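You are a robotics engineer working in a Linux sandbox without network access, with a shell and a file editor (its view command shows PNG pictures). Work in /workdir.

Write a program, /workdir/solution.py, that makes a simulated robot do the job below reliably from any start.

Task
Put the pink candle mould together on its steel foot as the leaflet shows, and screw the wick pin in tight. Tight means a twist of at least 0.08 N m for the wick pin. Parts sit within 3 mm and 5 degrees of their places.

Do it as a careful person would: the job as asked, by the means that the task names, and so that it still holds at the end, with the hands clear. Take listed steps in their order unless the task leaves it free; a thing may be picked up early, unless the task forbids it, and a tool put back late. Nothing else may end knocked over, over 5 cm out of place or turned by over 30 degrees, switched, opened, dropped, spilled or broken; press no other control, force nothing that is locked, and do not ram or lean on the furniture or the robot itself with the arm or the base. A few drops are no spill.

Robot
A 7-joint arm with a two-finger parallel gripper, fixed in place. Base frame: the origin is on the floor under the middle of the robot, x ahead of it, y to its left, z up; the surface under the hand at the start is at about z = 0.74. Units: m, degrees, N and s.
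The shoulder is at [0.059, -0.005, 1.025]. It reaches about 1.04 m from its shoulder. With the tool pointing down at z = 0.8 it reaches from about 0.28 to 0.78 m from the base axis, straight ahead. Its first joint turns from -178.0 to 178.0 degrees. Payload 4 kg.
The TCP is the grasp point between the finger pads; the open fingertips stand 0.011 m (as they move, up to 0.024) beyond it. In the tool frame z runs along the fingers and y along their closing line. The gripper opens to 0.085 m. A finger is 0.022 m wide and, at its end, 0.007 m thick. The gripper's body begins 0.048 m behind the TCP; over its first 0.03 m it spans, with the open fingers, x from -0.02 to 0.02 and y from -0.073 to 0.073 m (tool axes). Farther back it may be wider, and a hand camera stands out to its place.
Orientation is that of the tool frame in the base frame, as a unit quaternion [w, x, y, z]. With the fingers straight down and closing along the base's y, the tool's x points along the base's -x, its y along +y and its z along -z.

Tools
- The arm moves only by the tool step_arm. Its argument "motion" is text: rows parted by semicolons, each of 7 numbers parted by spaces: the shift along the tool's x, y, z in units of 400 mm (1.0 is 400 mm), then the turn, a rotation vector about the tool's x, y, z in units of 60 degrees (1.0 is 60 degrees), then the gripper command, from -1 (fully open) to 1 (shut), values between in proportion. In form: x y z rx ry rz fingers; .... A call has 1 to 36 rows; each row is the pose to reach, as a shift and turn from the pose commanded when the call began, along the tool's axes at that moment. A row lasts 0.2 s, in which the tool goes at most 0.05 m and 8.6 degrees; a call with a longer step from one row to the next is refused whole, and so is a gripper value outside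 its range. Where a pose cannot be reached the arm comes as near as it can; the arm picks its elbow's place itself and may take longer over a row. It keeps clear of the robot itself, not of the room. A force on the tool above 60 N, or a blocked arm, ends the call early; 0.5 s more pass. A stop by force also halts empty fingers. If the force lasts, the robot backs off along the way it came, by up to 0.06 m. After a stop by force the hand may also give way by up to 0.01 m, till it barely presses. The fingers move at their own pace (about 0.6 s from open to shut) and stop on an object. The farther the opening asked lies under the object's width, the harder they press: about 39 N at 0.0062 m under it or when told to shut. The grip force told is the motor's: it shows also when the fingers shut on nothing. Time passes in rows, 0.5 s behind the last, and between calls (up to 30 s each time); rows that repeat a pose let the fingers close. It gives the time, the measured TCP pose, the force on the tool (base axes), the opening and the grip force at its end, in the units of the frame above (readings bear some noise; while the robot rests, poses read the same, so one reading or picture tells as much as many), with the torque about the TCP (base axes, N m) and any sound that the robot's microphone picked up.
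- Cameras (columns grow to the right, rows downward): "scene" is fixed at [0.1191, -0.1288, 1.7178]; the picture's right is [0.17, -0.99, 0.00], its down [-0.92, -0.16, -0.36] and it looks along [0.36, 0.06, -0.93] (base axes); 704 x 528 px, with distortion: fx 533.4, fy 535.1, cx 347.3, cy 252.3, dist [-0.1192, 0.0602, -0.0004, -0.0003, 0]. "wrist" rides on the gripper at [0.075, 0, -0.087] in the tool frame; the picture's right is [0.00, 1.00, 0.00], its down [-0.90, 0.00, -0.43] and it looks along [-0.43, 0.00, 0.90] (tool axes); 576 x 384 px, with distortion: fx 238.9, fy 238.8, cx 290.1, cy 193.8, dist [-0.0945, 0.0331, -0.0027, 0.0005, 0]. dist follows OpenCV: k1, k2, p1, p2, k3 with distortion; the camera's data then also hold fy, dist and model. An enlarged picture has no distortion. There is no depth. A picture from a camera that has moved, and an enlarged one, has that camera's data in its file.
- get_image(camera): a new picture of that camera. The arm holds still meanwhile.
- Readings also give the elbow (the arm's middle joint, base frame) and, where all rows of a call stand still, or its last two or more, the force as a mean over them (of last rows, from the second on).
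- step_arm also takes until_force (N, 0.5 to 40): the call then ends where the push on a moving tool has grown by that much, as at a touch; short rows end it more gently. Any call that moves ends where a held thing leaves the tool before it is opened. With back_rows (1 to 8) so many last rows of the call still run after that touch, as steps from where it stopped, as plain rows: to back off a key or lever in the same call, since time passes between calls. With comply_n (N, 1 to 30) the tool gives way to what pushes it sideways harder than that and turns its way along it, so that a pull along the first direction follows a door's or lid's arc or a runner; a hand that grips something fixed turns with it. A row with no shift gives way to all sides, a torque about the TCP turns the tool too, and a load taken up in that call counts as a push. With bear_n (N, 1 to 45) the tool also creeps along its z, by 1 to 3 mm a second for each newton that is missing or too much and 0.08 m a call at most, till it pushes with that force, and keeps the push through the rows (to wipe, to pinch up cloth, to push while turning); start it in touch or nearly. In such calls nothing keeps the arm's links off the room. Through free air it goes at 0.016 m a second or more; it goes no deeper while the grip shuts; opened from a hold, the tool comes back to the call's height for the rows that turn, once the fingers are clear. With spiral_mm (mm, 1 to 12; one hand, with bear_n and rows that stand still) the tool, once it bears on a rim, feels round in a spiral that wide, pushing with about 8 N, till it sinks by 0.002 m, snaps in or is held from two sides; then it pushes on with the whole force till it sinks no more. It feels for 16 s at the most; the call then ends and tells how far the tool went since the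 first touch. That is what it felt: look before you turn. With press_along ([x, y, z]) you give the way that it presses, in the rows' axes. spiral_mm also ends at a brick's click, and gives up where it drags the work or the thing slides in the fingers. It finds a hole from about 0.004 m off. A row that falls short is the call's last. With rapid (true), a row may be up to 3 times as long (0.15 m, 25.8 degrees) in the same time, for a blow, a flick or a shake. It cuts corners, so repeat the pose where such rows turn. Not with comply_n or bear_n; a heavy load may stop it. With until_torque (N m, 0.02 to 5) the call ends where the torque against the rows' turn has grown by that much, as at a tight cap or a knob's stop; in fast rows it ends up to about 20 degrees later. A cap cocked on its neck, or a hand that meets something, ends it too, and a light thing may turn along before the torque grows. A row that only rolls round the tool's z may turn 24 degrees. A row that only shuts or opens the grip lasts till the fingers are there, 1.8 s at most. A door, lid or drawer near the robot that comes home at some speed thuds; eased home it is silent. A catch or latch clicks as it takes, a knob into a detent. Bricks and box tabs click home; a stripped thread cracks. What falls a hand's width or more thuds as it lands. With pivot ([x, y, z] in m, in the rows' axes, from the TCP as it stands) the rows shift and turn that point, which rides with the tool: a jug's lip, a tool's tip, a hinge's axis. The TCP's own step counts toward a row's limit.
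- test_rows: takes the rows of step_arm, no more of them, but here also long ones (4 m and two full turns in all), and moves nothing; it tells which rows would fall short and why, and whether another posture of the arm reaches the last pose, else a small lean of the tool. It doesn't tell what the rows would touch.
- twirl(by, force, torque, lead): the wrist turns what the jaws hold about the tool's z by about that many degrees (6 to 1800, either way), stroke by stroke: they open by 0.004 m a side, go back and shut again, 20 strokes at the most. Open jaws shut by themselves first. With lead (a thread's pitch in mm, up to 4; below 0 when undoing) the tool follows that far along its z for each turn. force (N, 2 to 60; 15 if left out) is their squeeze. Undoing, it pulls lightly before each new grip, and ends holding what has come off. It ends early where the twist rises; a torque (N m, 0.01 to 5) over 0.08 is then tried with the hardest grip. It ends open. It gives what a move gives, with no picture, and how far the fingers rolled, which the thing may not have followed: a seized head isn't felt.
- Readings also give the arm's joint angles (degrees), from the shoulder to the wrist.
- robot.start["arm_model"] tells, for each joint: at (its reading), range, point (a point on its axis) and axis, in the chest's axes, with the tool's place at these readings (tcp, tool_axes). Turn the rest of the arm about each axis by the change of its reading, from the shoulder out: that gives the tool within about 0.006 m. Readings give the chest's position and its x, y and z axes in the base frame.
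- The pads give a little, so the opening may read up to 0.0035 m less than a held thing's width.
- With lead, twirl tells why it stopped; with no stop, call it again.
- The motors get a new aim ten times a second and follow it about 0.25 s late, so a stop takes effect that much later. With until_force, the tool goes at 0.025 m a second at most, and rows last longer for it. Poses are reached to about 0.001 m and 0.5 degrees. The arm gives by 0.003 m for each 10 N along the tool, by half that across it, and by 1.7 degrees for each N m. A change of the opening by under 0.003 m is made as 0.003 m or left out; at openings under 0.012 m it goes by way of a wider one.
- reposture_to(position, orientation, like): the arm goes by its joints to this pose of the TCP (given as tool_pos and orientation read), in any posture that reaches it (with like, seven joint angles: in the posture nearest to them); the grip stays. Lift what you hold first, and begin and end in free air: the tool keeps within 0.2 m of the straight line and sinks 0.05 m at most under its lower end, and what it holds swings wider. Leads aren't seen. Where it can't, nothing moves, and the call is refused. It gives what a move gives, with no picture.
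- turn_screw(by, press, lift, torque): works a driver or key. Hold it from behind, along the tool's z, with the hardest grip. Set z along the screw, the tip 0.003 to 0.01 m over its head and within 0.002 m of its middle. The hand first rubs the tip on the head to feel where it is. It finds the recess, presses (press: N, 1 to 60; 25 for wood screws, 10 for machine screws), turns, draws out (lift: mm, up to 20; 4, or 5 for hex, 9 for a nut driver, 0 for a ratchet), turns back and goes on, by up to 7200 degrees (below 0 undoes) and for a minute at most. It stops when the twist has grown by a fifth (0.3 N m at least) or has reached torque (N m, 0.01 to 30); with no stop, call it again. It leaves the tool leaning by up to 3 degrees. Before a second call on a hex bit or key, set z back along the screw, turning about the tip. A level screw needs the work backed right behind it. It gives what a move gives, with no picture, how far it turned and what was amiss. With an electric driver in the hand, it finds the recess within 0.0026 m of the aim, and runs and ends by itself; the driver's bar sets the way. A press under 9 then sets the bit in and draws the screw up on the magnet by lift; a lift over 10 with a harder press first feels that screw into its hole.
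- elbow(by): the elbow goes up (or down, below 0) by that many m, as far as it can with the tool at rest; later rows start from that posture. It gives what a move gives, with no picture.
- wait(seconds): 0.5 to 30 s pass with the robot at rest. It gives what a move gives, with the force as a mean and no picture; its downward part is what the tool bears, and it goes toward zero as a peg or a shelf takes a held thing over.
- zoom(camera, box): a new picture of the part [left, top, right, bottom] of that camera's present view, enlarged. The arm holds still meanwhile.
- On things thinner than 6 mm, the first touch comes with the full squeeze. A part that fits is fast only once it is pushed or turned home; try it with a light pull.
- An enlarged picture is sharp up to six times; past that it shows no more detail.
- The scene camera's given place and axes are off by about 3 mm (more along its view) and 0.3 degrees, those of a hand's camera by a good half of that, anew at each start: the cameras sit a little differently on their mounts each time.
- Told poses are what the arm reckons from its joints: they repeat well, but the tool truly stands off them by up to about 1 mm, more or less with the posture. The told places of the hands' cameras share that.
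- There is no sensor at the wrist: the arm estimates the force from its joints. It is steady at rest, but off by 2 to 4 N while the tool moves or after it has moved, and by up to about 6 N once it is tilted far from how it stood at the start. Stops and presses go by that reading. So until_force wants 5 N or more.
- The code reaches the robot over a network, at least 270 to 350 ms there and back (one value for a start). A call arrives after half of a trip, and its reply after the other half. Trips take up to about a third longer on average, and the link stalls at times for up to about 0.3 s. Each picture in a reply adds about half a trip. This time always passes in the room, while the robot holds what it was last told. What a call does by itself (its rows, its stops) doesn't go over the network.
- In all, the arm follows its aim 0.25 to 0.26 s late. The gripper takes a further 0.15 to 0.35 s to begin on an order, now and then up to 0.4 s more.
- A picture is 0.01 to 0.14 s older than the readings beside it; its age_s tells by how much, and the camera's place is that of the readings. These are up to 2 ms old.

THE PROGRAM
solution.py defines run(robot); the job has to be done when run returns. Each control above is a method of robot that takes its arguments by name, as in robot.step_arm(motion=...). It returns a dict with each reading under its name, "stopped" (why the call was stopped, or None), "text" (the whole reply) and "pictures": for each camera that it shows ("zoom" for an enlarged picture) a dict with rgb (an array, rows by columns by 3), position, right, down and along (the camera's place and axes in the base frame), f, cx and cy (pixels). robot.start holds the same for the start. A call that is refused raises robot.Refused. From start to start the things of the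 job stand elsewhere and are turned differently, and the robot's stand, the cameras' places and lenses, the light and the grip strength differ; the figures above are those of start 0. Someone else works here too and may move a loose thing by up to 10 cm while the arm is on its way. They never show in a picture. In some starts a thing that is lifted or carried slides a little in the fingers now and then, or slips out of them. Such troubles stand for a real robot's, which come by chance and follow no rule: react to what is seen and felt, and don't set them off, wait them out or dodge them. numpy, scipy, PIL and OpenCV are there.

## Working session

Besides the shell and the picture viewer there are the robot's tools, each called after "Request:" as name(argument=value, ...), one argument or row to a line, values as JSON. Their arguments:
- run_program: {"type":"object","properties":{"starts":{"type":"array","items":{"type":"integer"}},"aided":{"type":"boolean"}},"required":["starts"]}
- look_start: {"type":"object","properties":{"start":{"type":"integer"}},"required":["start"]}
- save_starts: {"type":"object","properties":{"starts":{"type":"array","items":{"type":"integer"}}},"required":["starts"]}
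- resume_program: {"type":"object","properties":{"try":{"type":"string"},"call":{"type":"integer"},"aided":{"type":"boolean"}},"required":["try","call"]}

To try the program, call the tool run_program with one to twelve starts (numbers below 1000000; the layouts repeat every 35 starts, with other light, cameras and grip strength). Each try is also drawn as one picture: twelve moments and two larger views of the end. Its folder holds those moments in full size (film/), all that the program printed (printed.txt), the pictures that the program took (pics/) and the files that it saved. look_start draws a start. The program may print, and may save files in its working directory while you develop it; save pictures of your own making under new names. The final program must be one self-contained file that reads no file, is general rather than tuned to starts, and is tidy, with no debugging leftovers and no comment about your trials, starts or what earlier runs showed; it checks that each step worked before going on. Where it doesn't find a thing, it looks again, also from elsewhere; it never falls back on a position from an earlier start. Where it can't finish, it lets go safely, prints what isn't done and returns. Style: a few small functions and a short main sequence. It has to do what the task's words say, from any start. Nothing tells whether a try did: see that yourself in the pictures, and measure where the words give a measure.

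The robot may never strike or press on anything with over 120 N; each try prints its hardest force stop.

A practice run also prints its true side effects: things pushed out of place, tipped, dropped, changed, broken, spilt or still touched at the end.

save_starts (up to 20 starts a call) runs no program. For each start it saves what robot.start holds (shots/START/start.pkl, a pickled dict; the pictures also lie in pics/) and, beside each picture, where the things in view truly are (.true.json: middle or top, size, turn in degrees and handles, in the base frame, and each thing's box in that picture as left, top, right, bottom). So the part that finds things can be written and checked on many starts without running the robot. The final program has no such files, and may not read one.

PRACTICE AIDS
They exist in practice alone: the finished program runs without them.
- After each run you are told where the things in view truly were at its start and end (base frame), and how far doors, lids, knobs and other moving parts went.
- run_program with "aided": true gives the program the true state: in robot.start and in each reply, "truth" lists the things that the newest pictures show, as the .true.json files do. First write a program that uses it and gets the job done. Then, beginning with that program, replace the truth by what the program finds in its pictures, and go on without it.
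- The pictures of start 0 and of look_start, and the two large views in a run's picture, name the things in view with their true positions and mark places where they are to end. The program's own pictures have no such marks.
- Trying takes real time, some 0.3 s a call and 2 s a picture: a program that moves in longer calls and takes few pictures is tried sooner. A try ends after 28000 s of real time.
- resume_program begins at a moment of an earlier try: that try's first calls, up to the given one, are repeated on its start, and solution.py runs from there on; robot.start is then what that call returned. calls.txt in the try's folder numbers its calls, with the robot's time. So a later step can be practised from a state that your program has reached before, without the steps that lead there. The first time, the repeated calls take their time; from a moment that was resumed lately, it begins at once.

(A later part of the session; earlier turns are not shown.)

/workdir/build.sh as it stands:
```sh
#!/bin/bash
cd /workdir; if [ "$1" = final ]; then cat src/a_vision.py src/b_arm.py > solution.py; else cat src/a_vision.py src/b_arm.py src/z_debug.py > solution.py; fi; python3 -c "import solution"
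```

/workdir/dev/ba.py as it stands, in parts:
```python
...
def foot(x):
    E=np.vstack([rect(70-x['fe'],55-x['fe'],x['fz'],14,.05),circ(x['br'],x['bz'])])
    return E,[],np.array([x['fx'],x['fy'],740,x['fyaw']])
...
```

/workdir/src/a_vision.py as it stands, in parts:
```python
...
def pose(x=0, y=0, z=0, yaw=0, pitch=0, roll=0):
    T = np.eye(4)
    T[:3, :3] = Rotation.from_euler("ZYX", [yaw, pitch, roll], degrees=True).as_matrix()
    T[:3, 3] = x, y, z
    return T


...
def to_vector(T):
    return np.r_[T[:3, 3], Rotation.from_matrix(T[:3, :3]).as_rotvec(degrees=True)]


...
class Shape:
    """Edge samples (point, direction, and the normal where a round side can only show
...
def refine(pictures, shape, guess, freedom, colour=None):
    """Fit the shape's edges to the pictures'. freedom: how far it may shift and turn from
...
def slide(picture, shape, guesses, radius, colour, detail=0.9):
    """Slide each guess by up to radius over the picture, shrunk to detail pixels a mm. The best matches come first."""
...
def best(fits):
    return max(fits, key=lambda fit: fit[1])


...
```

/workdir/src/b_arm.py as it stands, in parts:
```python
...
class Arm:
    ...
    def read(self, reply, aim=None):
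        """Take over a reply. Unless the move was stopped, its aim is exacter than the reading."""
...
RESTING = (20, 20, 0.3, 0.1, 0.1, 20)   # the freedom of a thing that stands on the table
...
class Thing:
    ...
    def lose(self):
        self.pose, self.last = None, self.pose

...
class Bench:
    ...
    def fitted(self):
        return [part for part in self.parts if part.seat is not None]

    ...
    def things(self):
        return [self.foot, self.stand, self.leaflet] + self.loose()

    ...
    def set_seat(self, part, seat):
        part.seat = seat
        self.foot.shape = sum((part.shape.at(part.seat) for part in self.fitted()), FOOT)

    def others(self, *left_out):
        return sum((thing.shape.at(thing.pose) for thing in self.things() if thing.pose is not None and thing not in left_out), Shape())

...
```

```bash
            overview.blockers = bench.others(thing)
            found, share = refine([overview], thing.shape, thing.pose, RESTING, thing.colour)
            if share < 0.25 or norm(found[:3, 3] - thing.pose[:3, 3]) > 6:
                thing.lose()
                if thing in bench.parts and bench.foot.pose is not None:
                    bench.set_seat(thing, None)
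    overview.blockers = Shape()


def survey(arm, bench):
    """Check from above where everything is; look from elsewhere too until the next part is found."""
    for n, (x, y, z) in enumerate([(400, -80, 1230), (470, -230, 1200), (470, 60, 1200), (560, -80, 1200)]):
        travel(arm, bench, pose(x, y, z) @ LOOKING)
        if arm.opening < OPEN:
            arm.grip(OPEN)
        if not arm.calibrated:
            arm.calibrate()
        overview = arm.look(apply(pose(x + 260, y, TABLE), rectangle(300, 400, 0)), 0)
        bench.first_view = bench.first_view or overview
        if n == 0:
            check_known(bench, overview)
        for thing in bench.things():
            if thing.pose is None and (thing is bench.foot or bench.foot.pose is not None) and (thing.last is None or thing not in bench.parts):
                thing.pose = search(arm, bench, thing, overview)
        if bench.foot.pose is None:
            continue
        for part in bench.fitted():
            part.pose = bench.foot.pose @ part.seat
        for part in bench.loose():
            if part.pose is None and part.last is not None:
                part.pose = hunt(arm, bench, part, overview)
        if all(part.pose is not None for part in bench.loose()[:1]):
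            return
    raise Impasse(f"the {'foot' if bench.foot.pose is None else bench.loose()[0].name} is not to be seen")


def sight_foot(arm, bench, shape, radius):
    """A picture of the foot and of a shape at or above it; the foot's pose is taken from it."""
    foot = bench.foot
    picture = arm.look(np.vstack([shape.points, apply(foot.pose, foot.shape.points)]), 8, bench.others(foot) + shape)
    found, share = locate(picture, foot.shape, [foot.pose], radius - 1, (radius, radius, 0.1, 0.01, 0.01, radius / 2))
    if share < 0.3:
        raise Setback("the foot is not where it was")
    foot.pose = pose(*found[:2, 3], TABLE, heading(found))
    return picture


def inspect(arm, bench, part):
    """Measure the part from close by, and note whether it sits on its seat. Returns its turn since it was last seen."""
    before, shape = part.pose, part.shape.at(part.pose)
    bench.set_seat(part, None)
    on_mould = norm(before[:2, 3] - bench.foot.pose[:2, 3]) < 10
    picture = sight_foot(arm, bench, shape, 2.5) if on_mould else arm.look(shape.points, 14)
    picture.blockers = bench.others(part) + arm.fingers()
    guesses = part.turned(before) if part.shape is FUNNEL and not on_mould else [before]
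    freedom = RESTING if levelled(before) is not before else (3, 3, 3, 3, 3, 0.01 if part is bench.pin else 3)
    found, share = locate(picture, part.shape, guesses, 3 if on_mould else 10, freedom, part.colour)
    if share < SEEN:
        part.lose()
        raise Setback(f"the {part.name} is not where it was")
    part.pose = found @ pose(yaw=180) if part.period == 180 and found[:3, 0] @ before[:3, 0] < 0 else found
    for seat in bench.free_seats(part):
        error = to_vector(inv(bench.foot.pose @ seat) @ found)
        if norm(error[:2]) < 2.5 and -6 < error[2] < 2.2 and norm(error[3:5]) < 3.5 and abs(error[5]) < (16 if part is bench.pin else 4):
            bench.set_seat(part, seat)
    return norm(to_vector(inv(before) @ part.pose)[3:])


# ---------------------------------------------------------------- choosing a grasp

def strain(T, rise):
    """How awkward a tool pose is that must also be held some way higher."""
    beyond = max(stretch(T), stretch(raised(T, rise))) - REACH
    return lean(T) + lean(T) ** 2 / 60 + 0.04 * abs(wrist_roll(T)) + 2 * max(0, abs(wrist_roll(T)) - 150) + 10 * max(0, beyond)


def crowding(bench, tool, width, obstacles):
    """A cost for the hand coming close to the obstacles, the table or the wall behind it, at that pose and on its way there."""
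    points = apply(inv(tool), obstacles.points)
    points = points[(abs(points[:, :2]) < 110).all(1) & (points[:, 2] < 40)]
    gap = hand(width).clearance(np.vstack([points + (0, 0, back) for back in (0, 20, 45)] + [(0, 0, 999)]))
    floor = apply(tool, hand(width).points)[:, 2].min() - TABLE
    behind = apply(tool, WRIST)[0] - bench.foot.pose[0, 3] - 160
    return 3 * max(0, 6 - gap) + 60 * max(0, 1 - min(gap, floor)) + 3 * max(0, behind)


def resting_places(bench, part, grasp, width, spot):
    """(Cost, pose) for each way to set the part down at the spot: upright, or else on its side."""
    lies = [] if part is bench.pin else [(100, np.eye(4))]
    for cost, lie in lies + [(420, pose(pitch=90) @ pose(yaw=spin)) for spin in range(0, 360, 90)]:
        if lean(lie @ grasp) < 56:
            points = apply(lie, part.shape.points)
            drop = max(0, points[:, 2].min() + 4 - apply(lie @ grasp, hand(width).points)[:, 2].min())
            lying = pose(*-(points.min(0) + points.max(0))[:2] / 2, TABLE - 1 + drop - points[:, 2].min()) @ lie
            for yaw in range(0, 360, 30):
                T = pose(*spot, yaw=yaw) @ lying
                yield cost + 4 * drop + 30 * T[0, 2], T


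def plan(arm, bench, part):
    """How to take the part and where to: (grasp, width, seat, None), or (grasp, width, None, a pose
    on the table) where it has to be set down better first."""
    obstacles, spot, options = bench.others(part), bench.free_spot(part), []
    for grasp, width, fits in part.grasps():
        tool = part.pose @ grasp
        if lean(tool) < 56:
            cost = (strain(tool, 65 if part is bench.pin else 20) + crowding(bench, tool, width + 14, obstacles + part.shape.at(part.pose))
                    + 0.3 * width + 10 * (part.shape is HALF and grasp[0, 0] < 0)
                    + 50 * sum(norm(to_vector(inv(failure) @ tool)) < 25 for failure in part.failures))
            targets = [(0, seat, bench.foot.pose @ seat) for seat in bench.free_seats(part) if fits]
            targets += [(extra, None, T) for extra, T in resting_places(bench, part, grasp, width, spot)]
            options += [(cost + extra + strain(T @ grasp, 20 if seat is None else part.entry), grasp, width, seat, T) for extra, seat, T in targets]
    options = sorted(options, key=lambda option: option[0])[:300]
    options.sort(key=lambda option: option[0] + crowding(bench, option[4] @ option[1], option[2] + 8, obstacles))
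    for _, grasp, width, seat, T in options[:60]:
        if arm.can_follow(within_reach(part.pose @ grasp @ pose(z=-45)), part.pose @ grasp, T @ grasp):
            return grasp, width, seat, T
    part.lose()
    raise Setback(f"there is no way to take the {part.name}")


# ---------------------------------------------------------------- handling a part

def pick(arm, part, grasp, width):
    """Close in on the part and grip it."""
    tool = part.pose @ grasp
    arm.move(within_reach(tool @ pose(z=-45)))
    arm.move(tool, step=5, guard=8)
    arrived = norm(arm.tool[:3, 3] - tool[:3, 3]) < 4
    if arrived:
        arm.grip(width - 10)
    if not arrived or not -4 < arm.width - width < 2.5:
        part.failures.append(tool)
        part.lose()
        raise Setback(f"the fingers missed the {part.name}")
    arm.load, arm.grasp = part, grasp
    part.lose()


def release(arm, back):
    """Open the fingers a little and draw them back."""
    arm.load = None
    arm.grip(max(arm.opening, arm.width) + 12)
    arm.move(within_reach(arm.tool @ pose(z=-back)), step=10)


def put_down(arm, bench, T):
    travel(arm, bench, T @ arm.grasp)
    arm.move(T @ arm.grasp, step=3, guard=8)
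    arm.load.last = T
    release(arm, 45)


def measure(arm, bench, radius):
    """See the held part and the mould in one picture, and correct the grasp by it."""
    part = arm.load
    picture = sight_foot(arm, bench, part.shape.at(arm.tool @ inv(arm.grasp)), radius)
    picture.blockers = bench.others() + arm.fingers()
    guesses = [arm.tool @ pose(z=12) @ pose(pitch=pitch) @ pose(z=-12) for pitch in np.arange(-12, 13, 1.5)]
    flat = isinstance(part, (Half, Band))
    freedom = (4, 0.7, 4, 0.7 if flat else 1.5, 6, 0.7 if flat else 3)
    tool, share = locate(picture, part.shape.at(inv(arm.grasp)), guesses, 8, freedom, part.colour)
    if share < SEEN:
        raise Setback(f"the {part.name} is not to be seen in the hand")
    arm.grasp = arm.grasp @ inv(tool) @ arm.tool


def set_in(arm, bench, seat):
    """Carry the held part to the mould, line it up by sight and lower it onto its seat."""
    part, foot = arm.load, bench.foot

    def above(height, beside):
        """The tool's pose for that; a half comes in from beside, clear of the other one."""
        return raised(foot.pose @ seat @ pose(beside * isinstance(part, Half)) @ arm.grasp, height)

    travel(arm, bench, above(part.entry, 20))
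    measure(arm, bench, 6)
    for guard in (8, 12, 16):
        over = above(part.entry, 4)
        arm.move(within_reach(raised(over, max(0, arm.tool[2, 3] - over[2, 3]))), step=8)
        arm.move(over, step=5, guard=10)
        measure(arm, bench, 1.5)
        arm.move(above(part.entry, 0.25), step=3)
        if arm.move(above(0, 0.25), step=3, guard=guard):
            part.pose = foot.pose @ seat
            return release(arm, part.entry + 30 if isinstance(part, Band) else 45)
        arm.move(above(part.entry, 0.25), step=5)
    raise Setback(f"the {part.name} does not go onto its seat")


def fit(arm, bench, part):
    """Bring the part onto its seat, or one step nearer to that."""
    grasp, width, seat, target = plan(arm, bench, part)
    arm.opening = width + 14
    travel(arm, bench, part.pose @ grasp @ pose(z=-45))
    arm.move(within_reach(part.pose @ grasp @ pose(z=-45)), step=20)
    if inspect(arm, bench, part) > 15 or part.seat is not None:
        return
    pick(arm, part, grasp, width)
    if seat is None:
        return put_down(arm, bench, target)
    set_in(arm, bench, seat)
    inspect(arm, bench, part)
    if part.seat is None:
        raise Setback(f"the {part.name} does not sit right")


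def screw_in(arm, bench):
    """Take the knob from straight above and turn it until it holds the torque twice running."""
    pin, facing, turned = bench.pin, pose(yaw=bearing(bench.foot.pose)) @ DOWN, 0
    arm.opening = 40
    travel(arm, bench, pose(*apply(pin.pose, (0, 0, 190))) @ facing)
    inspect(arm, bench, pin)
    if pin.seat is None or not arm.move(pose(*apply(pin.pose, (0, 0, 147))) @ facing, step=5, guard=8):
        raise Setback("the fingers do not get round the wick pin's knob")
    for _ in range(8):
        reply = arm.robot.twirl(by=1800, lead=0.7, torque=0.16)
        arm.read(reply)
        turned += reply["fingers rolled"]
        if "torque" in (reply["stopped"] or "") and reply["fingers rolled"] < 15:
            break
    else:
        raise Impasse("the wick pin does not come tight")
    if turned < 1200:
        raise Impasse("the wick pin is tight before it is all the way down")


def let_go(arm, bench):
    """Put back what the hand holds, or else just ease the fingers."""
    if arm.load:
        put_down(arm, bench, arm.load.last)
    elif arm.width > arm.opening + 2:
        arm.grip(arm.width + 12)


def assemble(arm, bench):
    """Fit the parts in their order, going by what is seen afresh after each part and each setback."""
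    for _ in range(30):
        try:
            let_go(arm, bench)
            survey(arm, bench)
            if bench.loose():
                fit(arm, bench, bench.loose()[0])
            if not bench.loose():
                return screw_in(arm, bench)
        except (Setback, arm.robot.Refused) as setback:
            print(f"Trying again: {setback}.")
    raise Impasse("there were too many setbacks")


def run(robot):
    arm, bench = Arm(robot), Bench()
    arm.calibrate()
    try:
        assemble(arm, bench)
        print("The mould is together and the wick pin is tight.")
    except Impasse as impasse:
        print(f"Stopped: {impasse}. Not done:", *[f"fitting the {part.name}," for part in bench.loose()], "tightening the wick pin.")
        with contextlib.suppress(Setback, robot.Refused):
            let_go(arm, bench)
    arm.move(within_reach(raised(arm.tool, 80)), step=15)
EOF
python3 - <<'EOF'
s=open('/workdir/src/b_arm.py').read()
s=s.replace('''        fingers = Shape(solids=hand(round(self.width)).at(self.tool).solids[:7])
        return Picture(data, camera @ self.correction, blockers + fingers)
''','''        return Picture(data, camera @ self.correction, blockers + self.fingers())
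''').replace('''    def look(self, points''','''    def fingers(self):
        return Shape(solids=hand(round(self.width)).at(self.tool).solids[:7])

    def look(self, points''')
open('/workdir/src/b_arm.py','w').write(s)
s=open('/workdir/src/a_vision.py').read()
s=s.replace('import functools','import contextlib\nimport functools')
s=s.replace('''def locate(picture''','''def best(fits):
    return max(fits, key=lambda fit: fit[1])


def locate(picture''')
s=s.replace('''    fits = [refine([picture], shape, T, freedom, colour) for T in slide(picture, shape, guesses, radius, colour)[:5]]
    return max(fits, key=lambda fit: fit[1])
''','''    return best(refine([picture], shape, T, freedom, colour) for T in slide(picture, shape, guesses, radius, colour)[:5])
''').replace('max(fits, key=lambda fit: fit[1])[0], free','best(fits)[0], free')
open('/workdir/src/a_vision.py','w').write(s)
EOF
cat > src/z_debug.py <<'EOF'


# ======== DEV ONLY
import pickle as _pk, sys as _sys, time as _time
np.set_printoptions(precision=1,suppress=True,linewidth=200)
_S=dict(n=0,f=None,t=0,depth=0,pics=[],t0=_time.process_time())
def _log(*a):
    if _S['f'] is None: _S['f']=open('log.txt','w')
    print(f"{_S['t']:6.1f}",*a,file=_S['f'],flush=True)
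def _ypr(T): return np.r_[T[:3,3],Rotation.from_matrix(T[:3,:3]).as_euler('ZYX',degrees=True)]
def _who(k):
    f=_sys._getframe(k+1)
    while f.f_code.co_name.startswith('<') or f.f_code.co_name in('best','w'): f=f.f_back
    return f.f_code.co_name
def _overlay(pic,shape,T):
    if not hasattr(pic,'dbg'): return
    P,u,n=pic.edges_of(shape,T)
    if len(P):
        e=pic.nearest_edges(u,n,max(1.5,.5*pic.scale(T[:3,3])))
        for a,o in zip(u,e): cv2.circle(pic.dbg,tuple(np.round(a*8).astype(int)),7,(0,255,0) if abs(o)<1 else (0,0,255),-1,cv2.LINE_AA,3)
    cv2.imwrite(f'v{pic.n:03d}.jpg',pic.dbg,[cv2.IMWRITE_JPEG_QUALITY,90])
def _wrapfit(fn):
    def w(pic,shape,g,*a,**k):
        _S['depth']+=1
        try: T,s=fn(pic,shape,g,*a,**k)
        finally: _S['depth']-=1
        pics=pic if isinstance(pic,list) else [pic]; who=_who(0)
        if _S['depth']==0 and (who!='calibrate' or s>getattr(pics[0],'best',0.55)):
            pics[0].best=s
            g0=g[len(g)//2] if isinstance(g,list) else g
            _log(f'   {fn.__name__} v{pics[0].n:03d}',who,len(shape.points),a[-1] if isinstance(a[-1],str) else '',f'share {s:.2f}',_ypr(T),'d',to_vector(inv(g0)@T))
            for p in pics: _overlay(p,shape,T)
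        return T,s
    return w
refine=_wrapfit(refine); locate=_wrapfit(locate); locate_tumbled=_wrapfit(locate_tumbled)
_look=Arm.look
def look(self,*a,**k):
    t0=self.tool; p=_look(self,*a,**k); _S['n']+=1; p.n=_S['n']; p.raw=(p.image[...,::-1]**2*255).astype(np.uint8); p.dbg=p.raw.copy()
    cv2.imwrite(f'v{p.n:03d}.jpg',p.dbg); _S['pics'].append(dict(n=p.n,camera=p.camera,f=p.f,centre=p.centre,tool=self.tool,width=self.width,grasp=self.grasp,state=[(t.name,t.pose,t.last,getattr(t,'seat',None)) for t in ([_S['bench'].foot,_S['bench'].stand,_S['bench'].leaflet]+_S['bench'].parts)])); _pk.dump(_S['pics'],open('pics.pkl','wb'))
    return p
Arm.look=look
_binit=Bench.__init__
def binit(self): _binit(self); _S['bench']=self
Bench.__init__=binit
_read=Arm.read
def read(self,reply,aim=None):
    _S['t']=reply['t']
    try: r=_read(self,reply,aim)
    except Setback: _log('SLIP at',_ypr(self.tool@DOWN),_who(2),_who(3),'w',self.width,reply['stopped'],[l for l in reply['text'].split('\n') if l.startswith('heard')]); raise
    _log(_who(2),_ypr(self.tool@DOWN),'' if aim is None or self.tool is aim else ('OFF',to_vector(inv(aim)@self.tool)),'w',round(self.width,1),'F',reply['force'],'j',np.round(reply['joint angles']).astype(int),(reply['stopped'] or '')[:110],[l for l in reply['text'].split('\n') if l.startswith(('sound','heard','fingers rolled'))] or '')
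    return r
Arm.read=read
_plan=plan
def plan(arm,bench,part):
    t=_time.process_time(); r=_plan(arm,bench,part)
    _log('PLAN',part.name,'at',_ypr(part.pose),'grasp',_ypr(r[0]@DOWN),r[1],'lean',round(lean(part.pose@r[0])),round(lean(r[3]@r[0])),'seat' if r[2] is not None else ('table',_ypr(r[3])),f'{_time.process_time()-t:.1f}s')
    return r
_can=Arm.can_follow
def can(self,*g):
    r=_can(self,*g)
    if not r: _log('   cannot follow',_ypr(g[1]@DOWN),_ypr(g[2]@DOWN))
    return r
Arm.can_follow=can
_lp=likely_places
def likely_places(*a):
    r=_lp(*a); _log('   places',a[1].name,*[np.round(p) for p in r]); return r
_print=print
def print(*a,**k):
    _print(*a,**k)
    if 'file' not in k: _log('!!!',*a)
# fault injection
_FAULT=0
_run=run
def run(robot):
    if _FAULT:
        rng=np.random.default_rng(int(abs(robot.start['tool_pos'][0]*1e4))+_SEED); F=dict(left=None,part=None,count={})
        class R:
            def __getattr__(s,k): return getattr(robot,k)
            def step_arm(s,motion,**k):
                arm=_S.get('arm')
                if not arm or not arm.load: F['part']=None; return robot.step_arm(motion=motion,**k)
                if F['part'] is not arm.load:
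                    F['part']=arm.load; c=F['count'][id(arm.load)]=F['count'].get(id(arm.load),0)+1
                    F['left']=rng.uniform(*_RANGE) if c==1 and rng.random()<_FAULT and any(w in arm.load.name for w in _WHICH) else 1e9
                rows=np.array([r.split() for r in motion.split(';')],float)
                d=np.cumsum(norm(np.diff(rows[:,:3],axis=0,prepend=np.zeros((1,3))),axis=1))*400
                if d[-1]<F['left']: F['left']-=d[-1]; return robot.step_arm(motion=motion,**k)
                i=int(np.argmax(d>=F['left'])); F['left']=1e9; rows=rows[:i+4]; rows[i:,6]=1-2*min(OPEN,arm.opening+22)/OPEN
                r=dict(robot.step_arm(motion='; '.join(' '.join(f'{v:.6f}' for v in row) for row in rows),**k)); robot.wait(seconds=1)
                r['stopped']='INJECTED: left the tool'; arm.opening+=22
                return r
        _ai=Arm.__init__
        def ai(self,r): _ai(self,r); _S['arm']=self
        Arm.__init__=ai
        _run(R())
    else: _run(robot)
    _log('CPU',_time.process_time()-_S['t0'])
_SEED,_RANGE,_WHICH=0,(20,420),('',)
EOF
./build.sh; wc -l solution.py
```

```text
1106 solution.py
```

Request:
run_program(
  starts=[5],
)

```text
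start 5: the program ran to its end; ended at 510 s after 168 calls; force stops 0; side effects: none; picture: runs/017_start5/film.png
truly, at the start (base frame, m): pink mould half middle [0.579, 0.053, 0.786], turned 111.0 degrees; pink mould half middle [0.763, -0.171, 0.786], turned 5.0 degrees; blue mould band middle [0.55, 0.144, 0.746], turned -127.0 degrees; yellow mould band middle [0.506, -0.135, 0.746], turned 101.0 degrees; red mould band middle [0.49, 0.05, 0.746], turned 23.0 degrees; mould funnel middle [0.578, -0.229, 0.754], turned -31.0 degrees; wick pin middle [0.7, 0.139, 0.82], turned -5.0 degrees; pin stand middle [0.7, 0.141, 0.767], turned -95.0 degrees
truly, at the end (base frame, m): pink mould half middle [0.658, -0.071, 0.802], turned 90.0 degrees; pink mould half middle [0.658, -0.1, 0.802], turned -90.0 degrees; blue mould band middle [0.658, -0.085, 0.792], turned 90.0 degrees; yellow mould band middle [0.659, -0.085, 0.812], turned 90.0 degrees; red mould band middle [0.659, -0.085, 0.832], turned -90.0 degrees; mould funnel middle [0.659, -0.085, 0.854], turned -90.0 degrees; wick pin middle [0.658, -0.085, 0.828], turned -28.0 degrees; steel mould foot middle [0.658, -0.085, 0.757], turned -90.0 degrees; leaflet middle [0.912, -0.092, 0.873], turned -89.0 degrees; pin stand middle [0.7, 0.141, 0.767], turned -95.0 degrees; clear ribboned lid middle [0.71, -0.412, 0.767], turned 1.0 degrees; orange hexagon wax melt middle [0.553, -0.45, 0.751], turned -73.0 degrees
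Trying again: the red band does not sit right.
The mould is together and the wick pin is tight.
```

```bash
cd /workdir; grep -v "^ *[0-9.]* grip\|pick \[" runs/017_start5/log.txt | cut -c1-175 | sed 's/  */ /g' | awk 'NR>10' | grep -v "F \[" | head -120; grep travel runs/017_start5/log.txt | cut -c1-130| sed 's/  */ /g' | head -24
```

```text
 9.4 locate v007 search 332 blue share 0.74 [550.2 141.5 739.9 53.3 0. 0. ] d [ 0.3 0.1 -0.1 0. 0. -36.7]
 9.4 locate v008 search 292 yellow share 0.53 [ 505.9 -136.8 739.9 101.2 -0. 0. ] d [ 0.1 0.4 -0.1 0. -0. 11.2]
 9.4 locate v009 search 264 red share 0.73 [490.3 47.9 739.9 23.3 0. -0. ] d [ -1.2 2.1 -0.1 -0. 0. -66.7]
 9.4 locate v010 search 707 steel share 0.77 [ 578.7 -230.9 740.2 149. 0. 0. ] d [ 0.1 -0.3 0.2 -0. 0. 59. ]
 9.4 PLAN mould half at [ 748.4 -173.8 740. 4.9 0. -0. ] grasp [10.5 0. 95.8 0. -5. -0. ] 35 lean 5 5 seat 0.5s
 23.2 locate v011 inspect 485 pink share 0.84 [ 748.7 -173.1 739.8 5.1 0.1 -0. ] d [ 0.3 0.7 -0.2 0. 0.1 0.2]
 33.8 locate v012 sight_foot 968 share 0.42 [658.7 -87.7 740. 89.7 0. 0. ] d [-0.9 -0.4 0. 0. 0. 0. ]
 33.8 locate v012 measure 485 pink share 0.83 [ 658.4 -118.3 882.2 -90.1 -4.9 179.9] d [ 0.2 -0.1 1. 0. -0.2 -0.1]
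 37.1 locate v013 sight_foot 968 share 0.53 [658.7 -86.1 740. 89.9 -0. -0. ] d [ 1.6 0. 0. -0. -0. 0.2]
 37.1 locate v013 measure 485 pink share 0.86 [ 658.2 -101.7 873.8 -90.6 -5.4 -179.8] d [-0.1 0. 0.2 -0. 0.1 -0.1]
 44.9 locate v014 sight_foot 968 share 0.52 [658.4 -87.1 740. 90.1 0. -0. ] d [-1. 0.3 -0. -0. 0. 0.1]
 44.9 locate v014 inspect 485 pink share 0.85 [658.7 -86.3 755.5 -90. 0. 0.1] d [ 0.2 0. -0.5 0.1 0. 0. ]
 52.0 refine v015 check_known 1453 brass share 0.69 [659.8 -86.4 740.1 90.1 0. 0. ] d [ 0.7 -1.4 0.1 0. 0. 0. ]
 52.0 refine v015 check_known 295 wood share 0.78 [701.6 139.1 739.8 -5.3 -0. 0. ] d [ 1.1 0.4 -0. 0. -0. 0.2]
 52.0 refine v015 check_known 485 pink share 0.65 [586.1 37.9 740. 110.6 0. 0. ] d [ 0. -1.6 0. 0. -0. -0.2]
 52.0 refine v015 check_known 332 blue share 0.85 [551.5 141.8 739.9 53.6 0. 0. ] d [ 1. -0.8 0. 0. -0. 0.3]
 52.0 refine v015 check_known 292 yellow share 0.84 [ 507.3 -136.7 740. 101.1 -0. 0. ] d [-0.2 -1.4 0. -0. 0. -0.1]
 52.0 refine v015 check_known 264 red share 0.68 [491.5 48.5 739.9 23.3 0. -0. ] d [ 1.3 -0. 0. 0. -0. -0. ]
 52.0 refine v015 check_known 707 steel share 0.76 [ 580.1 -230.5 740.2 149.3 0. 0. ] d [-1. -1.1 0. 0. 0. 0.3]
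 52.0 refine v015 check_known 485 pink share 0.75 [661.3 -86. 755.5 -91.1 0. 0.1] d [-0.3 2.6 0. -0. -0. -1.1]
 52.0 PLAN mould half at [584.6 37.3 740. 110.8 0. 0. ] grasp [12.5 0. 94.9 0. 0. -0. ] 35 lean 0 0 seat 0.4s
 61.0 locate v016 inspect 485 pink share 0.87 [584.3 37.7 739.9 110.9 0.1 0.1] d [ 0.6 0.2 -0.1 0.1 0.1 0.1]
 71.8 locate v017 sight_foot 1453 share 0.44 [657.8 -86.9 740. 90.3 0. 0. ] d [ 0.2 0.6 -0. 0. 0. 0.2]
 71.8 locate v017 measure 485 pink share 0.79 [658.4 -53.9 881.6 90.4 -0. 180. ] d [ 0.5 -0. 0.8 0.1 -0.2 -0.1]
 75.4 locate v018 sight_foot 1453 share 0.46 [657.5 -86.9 740. 90. 0. -0. ] d [ 0.1 0.3 -0. -0. 0. -0.2]
 75.4 locate v018 measure 485 pink share 0.77 [657.4 -71.1 872.6 89.8 -0.2 179.9] d [-0. -0.1 -0.1 -0. 0. 0. ]
 83.2 locate v019 sight_foot 1453 share 0.58 [658.1 -86.3 740. 90.3 -0. 0. ] d [ 0.6 -0.6 -0. 0. -0. 0.3]
 83.2 locate v019 inspect 485 pink share 0.77 [657.5 -86.8 755.7 89.9 0.2 0.1] d [ 0.1 -0. -0.3 0.1 0.2 -0.2]
 90.6 refine v020 check_known 1938 brass share 0.66 [659.2 -86.9 740. 90.1 0. 0. ] d [-0.7 -1.1 0. 0. 0. -0.2]
 90.6 refine v020 check_known 295 wood share 0.80 [701.1 139. 739.8 -5.4 -0. 0. ] d [ 0.7 0.3 -0. 0. -0. 0.2]
 90.6 refine v020 check_known 332 blue share 0.84 [551. 141.7 739.9 53.3 0. 0. ] d [ 0.6 -0.5 0. 0. -0. -0. ]
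 90.6 refine v020 check_known 292 yellow share 0.84 [ 506.9 -136.8 740. 101.1 -0. 0. ] d [-0.3 -1. 0. -0. 0. -0.1]
 90.6 refine v020 check_known 264 red share 0.69 [491.1 48.4 740. 23.4 0. -0. ] d [ 0.9 0.1 0. 0. -0. 0.1]
 90.6 refine v020 check_known 707 steel share 0.78 [ 579.7 -230.6 740.2 149.4 0. 0. ] d [-0.7 -0.8 0. 0. 0. 0.4]
 90.6 refine v020 check_known 485 pink share 0.68 [659.7 -86.7 756. -90.3 -0. -0. ] d [-0.4 1.2 0. -0. -0. -0.3]
 90.6 refine v020 check_known 485 pink share 0.31 [659.2 -87.5 755.7 91. 0.2 0.2] d [-0.7 -1.7 0. 0. -0. 1.1]
 90.6 PLAN blue band at [550.2 141.5 739.9 53.3 0. 0. ] grasp [ 0. 0. 22.7 0. 0. -0. ] 54 lean 0 0 seat 0.6s
 99.5 locate v021 inspect 332 blue share 0.86 [550. 142.6 739.6 53.3 0. 0. ] d [ 0.7 0.8 -0.3 -0. -0. 0. ]
 114.0 locate v022 sight_foot 1938 share 0.63 [658.4 -87.2 740. 90.4 -0. 0. ] d [-0.9 -0.3 -0. 0. -0. 0.1]
 114.0 locate v022 measure 332 blue share 0.77 [658.5 -86.9 884.4 -89.8 0.5 179.8] d [ 0.3 -0.1 0. -0.1 -0.4 0.1]
 117.2 locate v023 sight_foot 1938 share 0.55 [658.3 -87.2 740. 90.2 0. 0. ] d [-0.1 0.1 -0. 0. 0. -0.3]
 117.2 locate v023 measure 332 blue share 0.75 [ 658.7 -87.1 874.9 -89.6 -0.2 -179.9] d [ 0. -0. 0. -0. -0. -0.]
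 128.3 locate v024 sight_foot 1938 share 0.59 [658.2 -87.1 740. 90.1 0. -0. ] d [ 0.1 0.1 -0. -0. 0. -0.1]
 128.3 locate v024 inspect 332 blue share 0.68 [658.2 -87.3 784.9 -89.7 -1. 0.1] d [ 0.1 -0.1 -1.1 0.1 -1. 0.1]
 135.3 refine v025 check_known 2270 brass share 0.67 [660.4 -86.5 740.1 90.1 -0. 0. ] d [ 0.6 -2.2 0.1 0. -0. -0. ]
 135.3 refine v025 check_known 295 wood share 0.79 [702.2 139.5 739.9 -5.4 -0. 0. ] d [ 1.7 0.9 -0. 0. -0. 0.1]
 135.3 refine v025 check_known 292 yellow share 0.83 [ 507.8 -136.6 740. 101.1 -0. 0. ] d [-0.2 -1.9 0. -0. 0. -0.1]
 135.3 refine v025 check_known 264 red share 0.69 [491.9 48.7 740. 23.5 0. -0. ] d [ 1.8 0. 0. 0. -0. 0.2]
 135.3 refine v025 check_known 707 steel share 0.79 [ 580.6 -230.5 740.2 149.3 0. 0. ] d [-1.4 -1.3 0. 0. 0. 0.3]
 135.3 refine v025 check_known 485 pink share 0.51 [660.1 -86.5 756. 91.4 -0. 0. ] d [-0.2 -2. 0. 0. -0. 1.1]
 135.3 refine v025 check_known 332 blue share 0.54 [657.5 -86.2 784.9 -90.5 -1. 0.1] d [-1.1 -0.7 0. 0. 0. -0.8]
 135.3 PLAN yellow band at [ 505.9 -136.8 739.9 101.2 -0. 0. ] grasp [ 0. -0. 22. -90. 0. -0.] 57.0 lean 0 0 seat 0.6s
 143.6 locate v026 inspect 292 yellow share 0.88 [ 506.7 -135.7 740.3 101.3 -0. 0. ] d [ 0.9 -1. 0.3 0. 0. 0.1]
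 155.1 locate v027 sight_foot 2270 share 0.58 [659.3 -86. 740. 90. 0. 0. ] d [ 1.1 -1.1 -0. 0. 0. -0.1]
 155.1 locate v027 measure 292 yellow share 0.76 [ 658.4 -87.3 883.9 0.2 -0. -179.9] d [-0.3 0. -0.4 0.3 0. -0.1]
 158.2 locate v028 sight_foot 2270 share 0.64 [659.1 -85.9 740. 90. 0. -0. ] d [ 0.1 0.2 0. -0. 0. 0. ]
 158.2 locate v028 measure 292 yellow share 0.75 [659.2 -85.8 873.9 -0.2 -0.1 179.9] d [ 0. 0. -0. 0.1 0.1 -0.1]
 168.1 locate v029 sight_foot 2270 share 0.56 [659.3 -86.1 740. 90. 0. 0. ] d [-0.3 -0.2 -0. 0. 0. -0.1]
 168.1 locate v029 inspect 292 yellow share 0.72 [661.1 -85.8 807.3 90.2 -0.2 -2.2] d [ 0.1 -2. 1.3 -2.2 -0.2 0.2]
 174.2 refine v030 check_known 2562 brass share 0.62 [660.5 -86.9 740.1 90.1 0. 0.1] d [-0.7 -1.1 0.1 0.1 0. 0.1]
 174.2 refine v030 check_known 295 wood share 0.80 [702.2 139.3 739.9 -5.3 -0. 0. ] d [ 1.7 0.6 -0. 0. -0. 0.2]
 174.2 refine v030 check_known 264 red share 0.69 [492. 48.5 740. 23.1 0. -0. ] d [ 1.8 -0.2 0. 0. -0. -0.2]
 174.2 refine v030 check_known 707 steel share 0.79 [ 580.7 -230.7 740.2 149.4 0. 0. ] d [-1.6 -1.2 0. 0. 0. 0.4]
 174.2 refine v030 check_known 332 blue share 0.44 [657.1 -87. 786. -88.8 -0. 0. ] d [-0.1 -1.2 0. 0. -0. 1. ]
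 174.2 refine v030 check_known 292 yellow share 0.67 [663.9 -86.1 807.4 89.3 -0.3 -2.2] d [-0.4 -2.8 -0. 0. 0. -0.8]
 174.2 PLAN red band at [490.3 47.9 739.9 23.3 0. -0. ] grasp [ 0. 0. 24.5 0. 0. -0. ] 44 lean 0 0 seat 0.4s
 182.5 locate v031 inspect 264 red share 0.92 [490.8 49.6 740.1 23.4 0. -0. ] d [1.2 1.3 0.1 0. 0. 0.1]
 196.1 locate v032 sight_foot 2562 share 0.60 [659.9 -85.9 740. 90.1 -0. -0. ] d [ 0.2 -0.5 0. -0. -0. 0.1]
 196.1 locate v032 measure 264 red share 0.78 [ 660.4 -86.3 887. -89.6 0.1 -180. ] d [-0.3 -0. -0.2 0.2 0. -0.1]
 199.4 locate v033 sight_foot 2562 share 0.62 [659.6 -86.1 740. 90.1 -0. -0. ] d [-0.2 0.3 -0. -0. -0. 0. ]
 199.4 locate v033 measure 264 red share 0.77 [660.2 -86. 875.9 -90.2 0.2 179.7] d [-0. -0. 0.1 -0.1 -0. -0. ]
 207.4 locate v034 sight_foot 2562 share 0.55 [659.8 -85.7 740. 90. -0. -0. ] d [ 0.4 -0.3 -0. -0. -0. -0.1]
 207.4 locate v034 inspect 264 red share 0.52 [659.9 -89.3 826.3 -89.8 0.5 0.2] d [3.2 0.4 0.3 0.2 0.5 0.1]
 207.4 !!! Trying again: the red band does not sit right.
 214.8 refine v035 check_known 2562 brass share 0.57 [658.9 -87.1 740.1 90. 0. 0.1] d [-1.4 1. 0.1 0.1 0. -0. ]
 214.8 refine v035 check_known 295 wood share 0.79 [700.6 138.9 739.8 -5.4 -0. 0. ] d [ 0.1 0.1 -0. 0. -0. 0.2]
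 214.8 refine v035 check_known 264 red share 0.65 [659.7 -90.3 826.3 -89.8 0.5 0.2] d [ 1. -0.2 -0. -0. -0. 0. ]
 214.8 refine v035 check_known 707 steel share 0.81 [ 578.8 -230.7 740.2 149.4 0. 0. ] d [ 0. -0.3 0. 0. 0. 0.4]
 214.8 refine v035 check_known 332 blue share 0.61 [659.6 -86.9 786. -89.6 0. -0. ] d [ 0.8 0.2 0. -0. 0. 0.4]
 214.8 refine v035 check_known 292 yellow share 0.48 [660. -86.8 806. 89.7 -0. 0. ] d [-0.7 -0.6 0. 0. -0. -0.2]
 214.8 PLAN red band at [659.9 -89.3 826.3 -89.8 0.5 0.2] grasp [-0. 0. 23.1 90. 0. -0. ] 52 lean 1 0 seat 0.5s
 222.3 locate v036 sight_foot 2562 share 0.53 [659.1 -86. 740. 90.1 0. 0. ] d [-0.3 0.7 -0. 0. 0. 0.1]
 222.3 locate v036 inspect 264 red share 0.67 [659.7 -86.1 826.5 -90.2 0.2 0.1] d [-3.2 -0.3 0.2 -0.1 -0.3 -0.4]
 228.6 refine v037 check_known 2826 brass share 0.70 [659.1 -87. 740. 90. 0. 0. ] d [-1.1 0.1 -0. 0. 0. -0. ]
 228.6 refine v037 check_known 295 wood share 0.80 [700.5 138.7 739.8 -5.4 -0. 0. ] d [ 0. -0.1 -0. 0. -0. 0.2]
 228.6 refine v037 check_known 707 steel share 0.81 [ 578.8 -230.8 740.2 149.1 0. 0. ] d [-0. -0.2 0. 0. 0. 0.1]
 228.6 refine v037 check_known 292 yellow share 0.56 [659.3 -85. 806. 89.8 0. 0. ] d [ 0.7 0.5 -0. 0. 0. -0.2]
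 228.6 refine v037 check_known 264 red share 0.70 [659.1 -87.1 826.5 -90.1 0.2 0.1] d [ 1. -0.6 -0. -0. -0. 0.1]
 228.6 PLAN funnel at [ 578.7 -230.9 740.2 149. 0. 0. ] grasp [ -0. -0. 32.2 180. 0. -0. ] 54 lean 0 0 seat 0.6s
 236.7 locate v038 inspect 707 steel share 0.88 [ 579.6 -230.1 740.7 149.2 -0. 0. ] d [ -1. 0.5 0.5 -0. -0. -89.8]
 248.6 locate v039 sight_foot 2826 share 0.68 [659.8 -85.9 740. 90. -0. -0. ] d [ 0.1 -0.7 -0. -0. -0. -0.1]
 248.6 locate v039 measure 707 steel share 0.73 [ 659. -84.8 895.4 -89.6 0.1 -179.8] d [-0.5 -0.1 -0.3 0. -0.3 -0.1]
 251.9 locate v040 sight_foot 2826 share 0.61 [659.9 -86. 740. 90. -0. -0. ] d [-0.1 -0.1 -0. -0. -0. -0. ]
 251.9 locate v040 measure 707 steel share 0.74 [ 660.1 -86.6 884.5 -90. -0.2 -179.7] d [-0. 0. -0. 0.1 -0. -0.2]
 259.5 locate v041 sight_foot 2826 share 0.53 [660. -85.7 740. 90. -0. 0. ] d [ 0.3 -0. -0. 0. -0. 0. ]
 259.5 locate v041 inspect 707 steel share 0.78 [660.1 -86.1 841.4 90.1 -0.3 -0.3] d [-0.1 -0.1 1.4 -0.3 -0.3 0.1]
 266.8 refine v042 check_known 3533 brass share 0.69 [659.4 -87.3 740. 90.1 0.1 0.1] d [-1.6 0.6 0. 0.1 0.1 0.1]
 266.8 refine v042 check_known 295 wood share 0.80 [700.7 138.6 739.8 -5.4 -0. 0. ] d [ 0.3 -0.2 -0. 0. -0. 0.1]
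 266.8 refine v042 check_known 264 red share 0.37 [661.1 -86.7 826. -87.5 -0. -0. ] d [ 0.8 2. 0. -0. -0. 2.4]
 266.8 refine v042 check_known 707 steel share 0.71 [659. -86.7 841.4 90.7 -0.3 -0.3] d [-0.6 1.1 0. -0. 0. 0.6]
 266.8 PLAN wick pin at [700.4 138.8 749.4 -5.5 -0. 0. ] grasp [ -0. 0. 145. 30. 0. -0.] 25 lean 0 0 seat 0.5s
 274.4 locate v043 inspect 1043 black share 0.70 [702.6 141. 747.6 -5.5 -0.8 2.3] d [ 1.9 2.4 -1.8 2.3 -0.8 0. ]
 289.4 locate v044 sight_foot 3533 share 0.66 [660. -85.9 740. 90. 0. 0. ] d [-0.3 -0. 0. 0. 0. 0. ]
 289.4 locate v044 measure 1043 black share 0.68 [ 659.7 -86.2 1024. -0. 0.2 -179.7] d [ 0. 0.3 0.7 0.4 -0.3 -0.1]
 293.4 locate v045 sight_foot 3533 share 0.68 [660. -86.1 740. 90. 0. 0. ] d [-0.1 -0.1 0. 0. 0. -0.1]
 293.4 locate v045 measure 1043 black share 0.67 [659.5 -85.6 995.5 -0.1 -0.4 179.6] d [ 0.1 0.1 -0.1 0.1 0. -0. ]
 306.3 locate v046 sight_foot 3533 share 0.51 [659.9 -86. 740. 90.3 0. 0. ] d [0.1 0.1 0. 0. 0. 0.4]
 306.3 locate v046 inspect 1043 black share 0.65 [661.5 -85.2 759.1 -30. -1.3 1.2] d [ 0.8 1.5 -1.9 1.2 -1.3 0. ]
 308.6 locate v047 sight_foot 3533 share 0.52 [659.7 -86.1 740. 90.4 0. 0. ] d [-0.1 0.3 0. 0. 0. 0. ]
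 308.6 locate v047 inspect 1043 black share 0.64 [661.4 -85.6 758.9 -30. -1.5 1.1] d [ 0.1 -0.3 -0.2 -0.1 -0.2 0. ]
 508.0 !!! The mould is together and the wick pin is tight.
 510.0 CPU 16.246162541
 7.0 travel [ 415.7 1.2 1193. 41.1 -19.3 0. ] w 85.2 F [1.1, -0.8, 0.3] j [ -1 -4 11 87 -15 86 54] 
 9.4 travel [ 400. -80. 1230. 0. -25. -0.] w 85.2 F [1.3, 0.0, 0.5] j [ -9 -12 9 88 -6 80 18] 
 21.9 travel [ 755. -173.2 916.9 4.9 -5. -0. ] w 49.2 F [0.7, 0.8, 0.5] j [-13 63 12 25 -13 88 22] 
 33.8 travel [ 658.3 -117.4 883. -90.3 -5. -0. ] w 34.8 F [0.1, -0.2, -1.6] j [ 7 51 35 64 -23 71 -66] 
 50.4 travel [ 400. -80. 1230. 0. -25. -0.] w 46.5 F [1.4, -1.6, -0.1] j [ 26 -15 31 88 5 80 7] 
 59.8 travel [580.2 49. 916. 110.8 0. 0. ] w 49.2 F [-0.4, -0.2, 0.2] j [ 24 37 31 83 -20 66 122] 
 71.8 travel [658.4 -54.6 881.9 90.1 0. -0. ] w 34.8 F [0.2, -0.1, -1.3] j [ 10 50 34 66 -27 72 113] 
 89.1 travel [ 400. -80. 1230. 0. -25. -0.] w 46.5 F [1.0, -0.4, 0.7] j [ 30 -16 33 88 7 80 5] 
 97.5 travel [548.9 142.7 914.4 53.5 0.2 -0.1] ('OFF', array([ 0.1, -1.8, 1.6, -0.1, -0.1, -0.2])) w 68.4 F [-0.6, -0.6, -0.
 111.9 travel [635.8 -31.4 885.2 -71.8 0. 0. ] w 54.0 F [0.8, 0.2, -0.6] j [ 23 54 58 72 -44 77 -39] 
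 114.0 travel [658.1 -86.3 885.2 -89.7 0. -0. ] w 54.0 F [0.8, 0.2, -0.8] j [ 16 57 59 65 -47 81 -54] 
 133.8 travel [ 400. -82.3 1231. -0.1 -25.2 0.4] ('OFF', array([ 0.4, 2.3, -0.9, 0.3, 0.2, 0.1])) w 66.0 F [1.1, -0.8
 141.5 travel [ 505.9 -136.8 916.3 11.2 0. 0. ] w 70.8 F [-0.7, 0.4, 0.8] j [123 -43 116 95 41 69 -6] 
 155.1 travel [658.2 -87.1 884.5 0.1 0. -0. ] w 56.7 F [-0.6, -0.1, -0.1] j [147 -57 126 65 45 78 -16] 
 172.8 travel [ 400. -80. 1230. 0. -25. -0.] w 68.7 F [1.7, -1.6, 0.1] j [ 60 -24 44 89 23 84 -12] 
 180.4 travel [490.3 48. 916. 23.3 0. -0. ] w 57.9 F [0.4, -0.9, 0.3] j [145 -37 119 102 36 63 -15] 
 194.8 travel [644.1 -72.4 887. -84.6 0. -0. ] w 44.1 F [-1.1, 0.2, -0.2] j [154 -50 144 69 29 70 -94] 
 196.1 travel [659.3 -86.1 887. -90. 0. -0. ] w 44.1 F [-0.1, 0.7, -1.2] j [154 -52 145 64 28 73 -96] 
 213.4 travel [ 400. -80. 1230. 0. -25. -0.] w 56.1 F [0.9, -2.1, 1.0] j [109 16 151 88 -24 86 40] 
 221.1 travel [659. -88.1 915.5 0.3 -0.1 0.6] ('OFF', array([-0.7, -1.8, 1. , 0.1, -0.1, -0.2])) w 66.0 F [-0.4, -0.5, -0.
 227.1 travel [ 400. -80. 1230. 0. -25. -0.] w 66.0 F [1.5, -1.4, 0.2] j [108 16 151 89 -25 86 40] 
 234.8 travel [ 578.6 -230.9 916. -31. -0. -0. ] w 68.1 F [0.4, -0.4, 0.3] j [136 -45 144 72 26 71 -23] 
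 248.6 travel [659.1 -86. 895.2 -89.9 0. -0. ] w 54.0 F [-0.3, -1.3, -0.6] j [154 -51 144 64 29 73 -97] 
 265.4 travel [ 400. -80. 1230. 0. -25. -0.] w 66.0 F [0.9, -1.2, 0.6] j [108 16 151 89 -25 86 40] 
```

```bash
cd /workdir; cat > dev/ed.py <<'EOF'
class Ed:
    def __init__(s,f): s.f='/workdir/src/'+f; s.s=open(s.f).read()
    def __call__(s,a,b):
        assert s.s.count(a)==1,(a,s.s.count(a))
        s.s=s.s.replace(a,b); open(s.f,'w').write(s.s)
A,B,Z=Ed('a_vision.py'),Ed('b_arm.py'),Ed('z_debug.py')
EOF
cd dev; python3 - <<'EOF'
from ed import *
A('''    return best(refine([picture], shape, T, freedom, colour) for T in slide(picture, shape, guesses, radius, colour)[:5])
''','''    starts = slide(picture, shape, guesses, radius, colour)[:5] + [guesses[len(guesses) // 2]]
    return best(refine([picture], shape, T, freedom, colour) for T in starts)
''')
B('''    for thing in bench.things() + bench.fitted()[-2:]:
        if thing.pose is not None and thing not in (bench.leaflet, bench.pin):
            overview.blockers = bench.others(thing)
            found, share = refine([overview], thing.shape, thing.pose, RESTING, thing.colour)
            if share < 0.25 or norm(found[:3, 3] - thing.pose[:3, 3]) > 6:
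                thing.lose()
                if thing in bench.parts and bench.foot.pose is not None:
                    bench.set_seat(thing, None)
    overview.blockers = Shape()
''','''    def is_there(thing):
        overview.blockers = bench.others(thing)
        found, share = refine([overview], thing.shape, thing.pose, RESTING, thing.colour)
        return share > 0.25 and norm(found[:3, 3] - thing.pose[:3, 3]) < 6

    for thing in bench.things():
        if thing.pose is not None and thing not in (bench.leaflet, bench.pin) and not is_there(thing):
            thing.lose()
    for part in bench.fitted()[-2:] if bench.foot.pose is not None else []:
        seat = part.seat
        bench.set_seat(part, None)
        if part is bench.pin or is_there(part):
            bench.set_seat(part, seat)
        else:
            part.lose()
    overview.blockers = Shape()
''')
B('''        error = to_vector(inv(bench.foot.pose @ seat) @ found)
        if norm(error[:2]) < 2.5 and -6 < error[2] < 2.2 and norm(error[3:5]) < 3.5 and abs(error[5]) < (16 if part is bench.pin else 4):
''','''        if (abs(to_vector(inv(bench.foot.pose @ seat) @ found)) < part.play).all():
''')
B('''    tilts, overturn, nudge = range(-30, 31, 5), 90, 5
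''','''    tilts, overturn, nudge = range(-30, 31, 5), 90, 5
    play = (2.5, 2.5, 2.5, 3.5, 3.5, 4)         # how far off its seat it may seem
''')
B('''range(-10, 56, 5), 1.2
''','''range(-10, 56, 5), 1.2
    play = (8, 8, 4.5, 5, 5, 16)
''')
EOF
cd ..; ./build.sh
cat > dev/lg.sh <<'EOF'
#!/bin/bash
# short log view: lg.sh run [from] [to]
awk -v a=${2:-0} -v b=${3:-99999} '$1>=a && $1<=b' /workdir/runs/$1/log.txt | grep -v "check_known\|is_there\|sight_foot\|calibrate" | sed 's/  */ /g; s/ F \[[^]]*\]//; s/\[ /\[/g' | cut -c1-${W:-190}
EOF
cat > dev/ev.sh <<'EOF'
#!/bin/bash
# events of runs
for r in "$@"; do echo "== $r"; grep "SLIP\|!!!\|tumbled\|table\|cannot\|stopped in\|CPU" $r/log.txt | grep -v "the torque\|twirl" | sed 's/  */ /g; s/ F \[[^]]*\]//; s/\[ /\[/g; s/ d \[.*//; s/stopped in row [0-9]*: the held thing.*one//' | cut -c1-${W:-170}; done
EOF
chmod +x dev/*.sh
```

```text
(no output)
```

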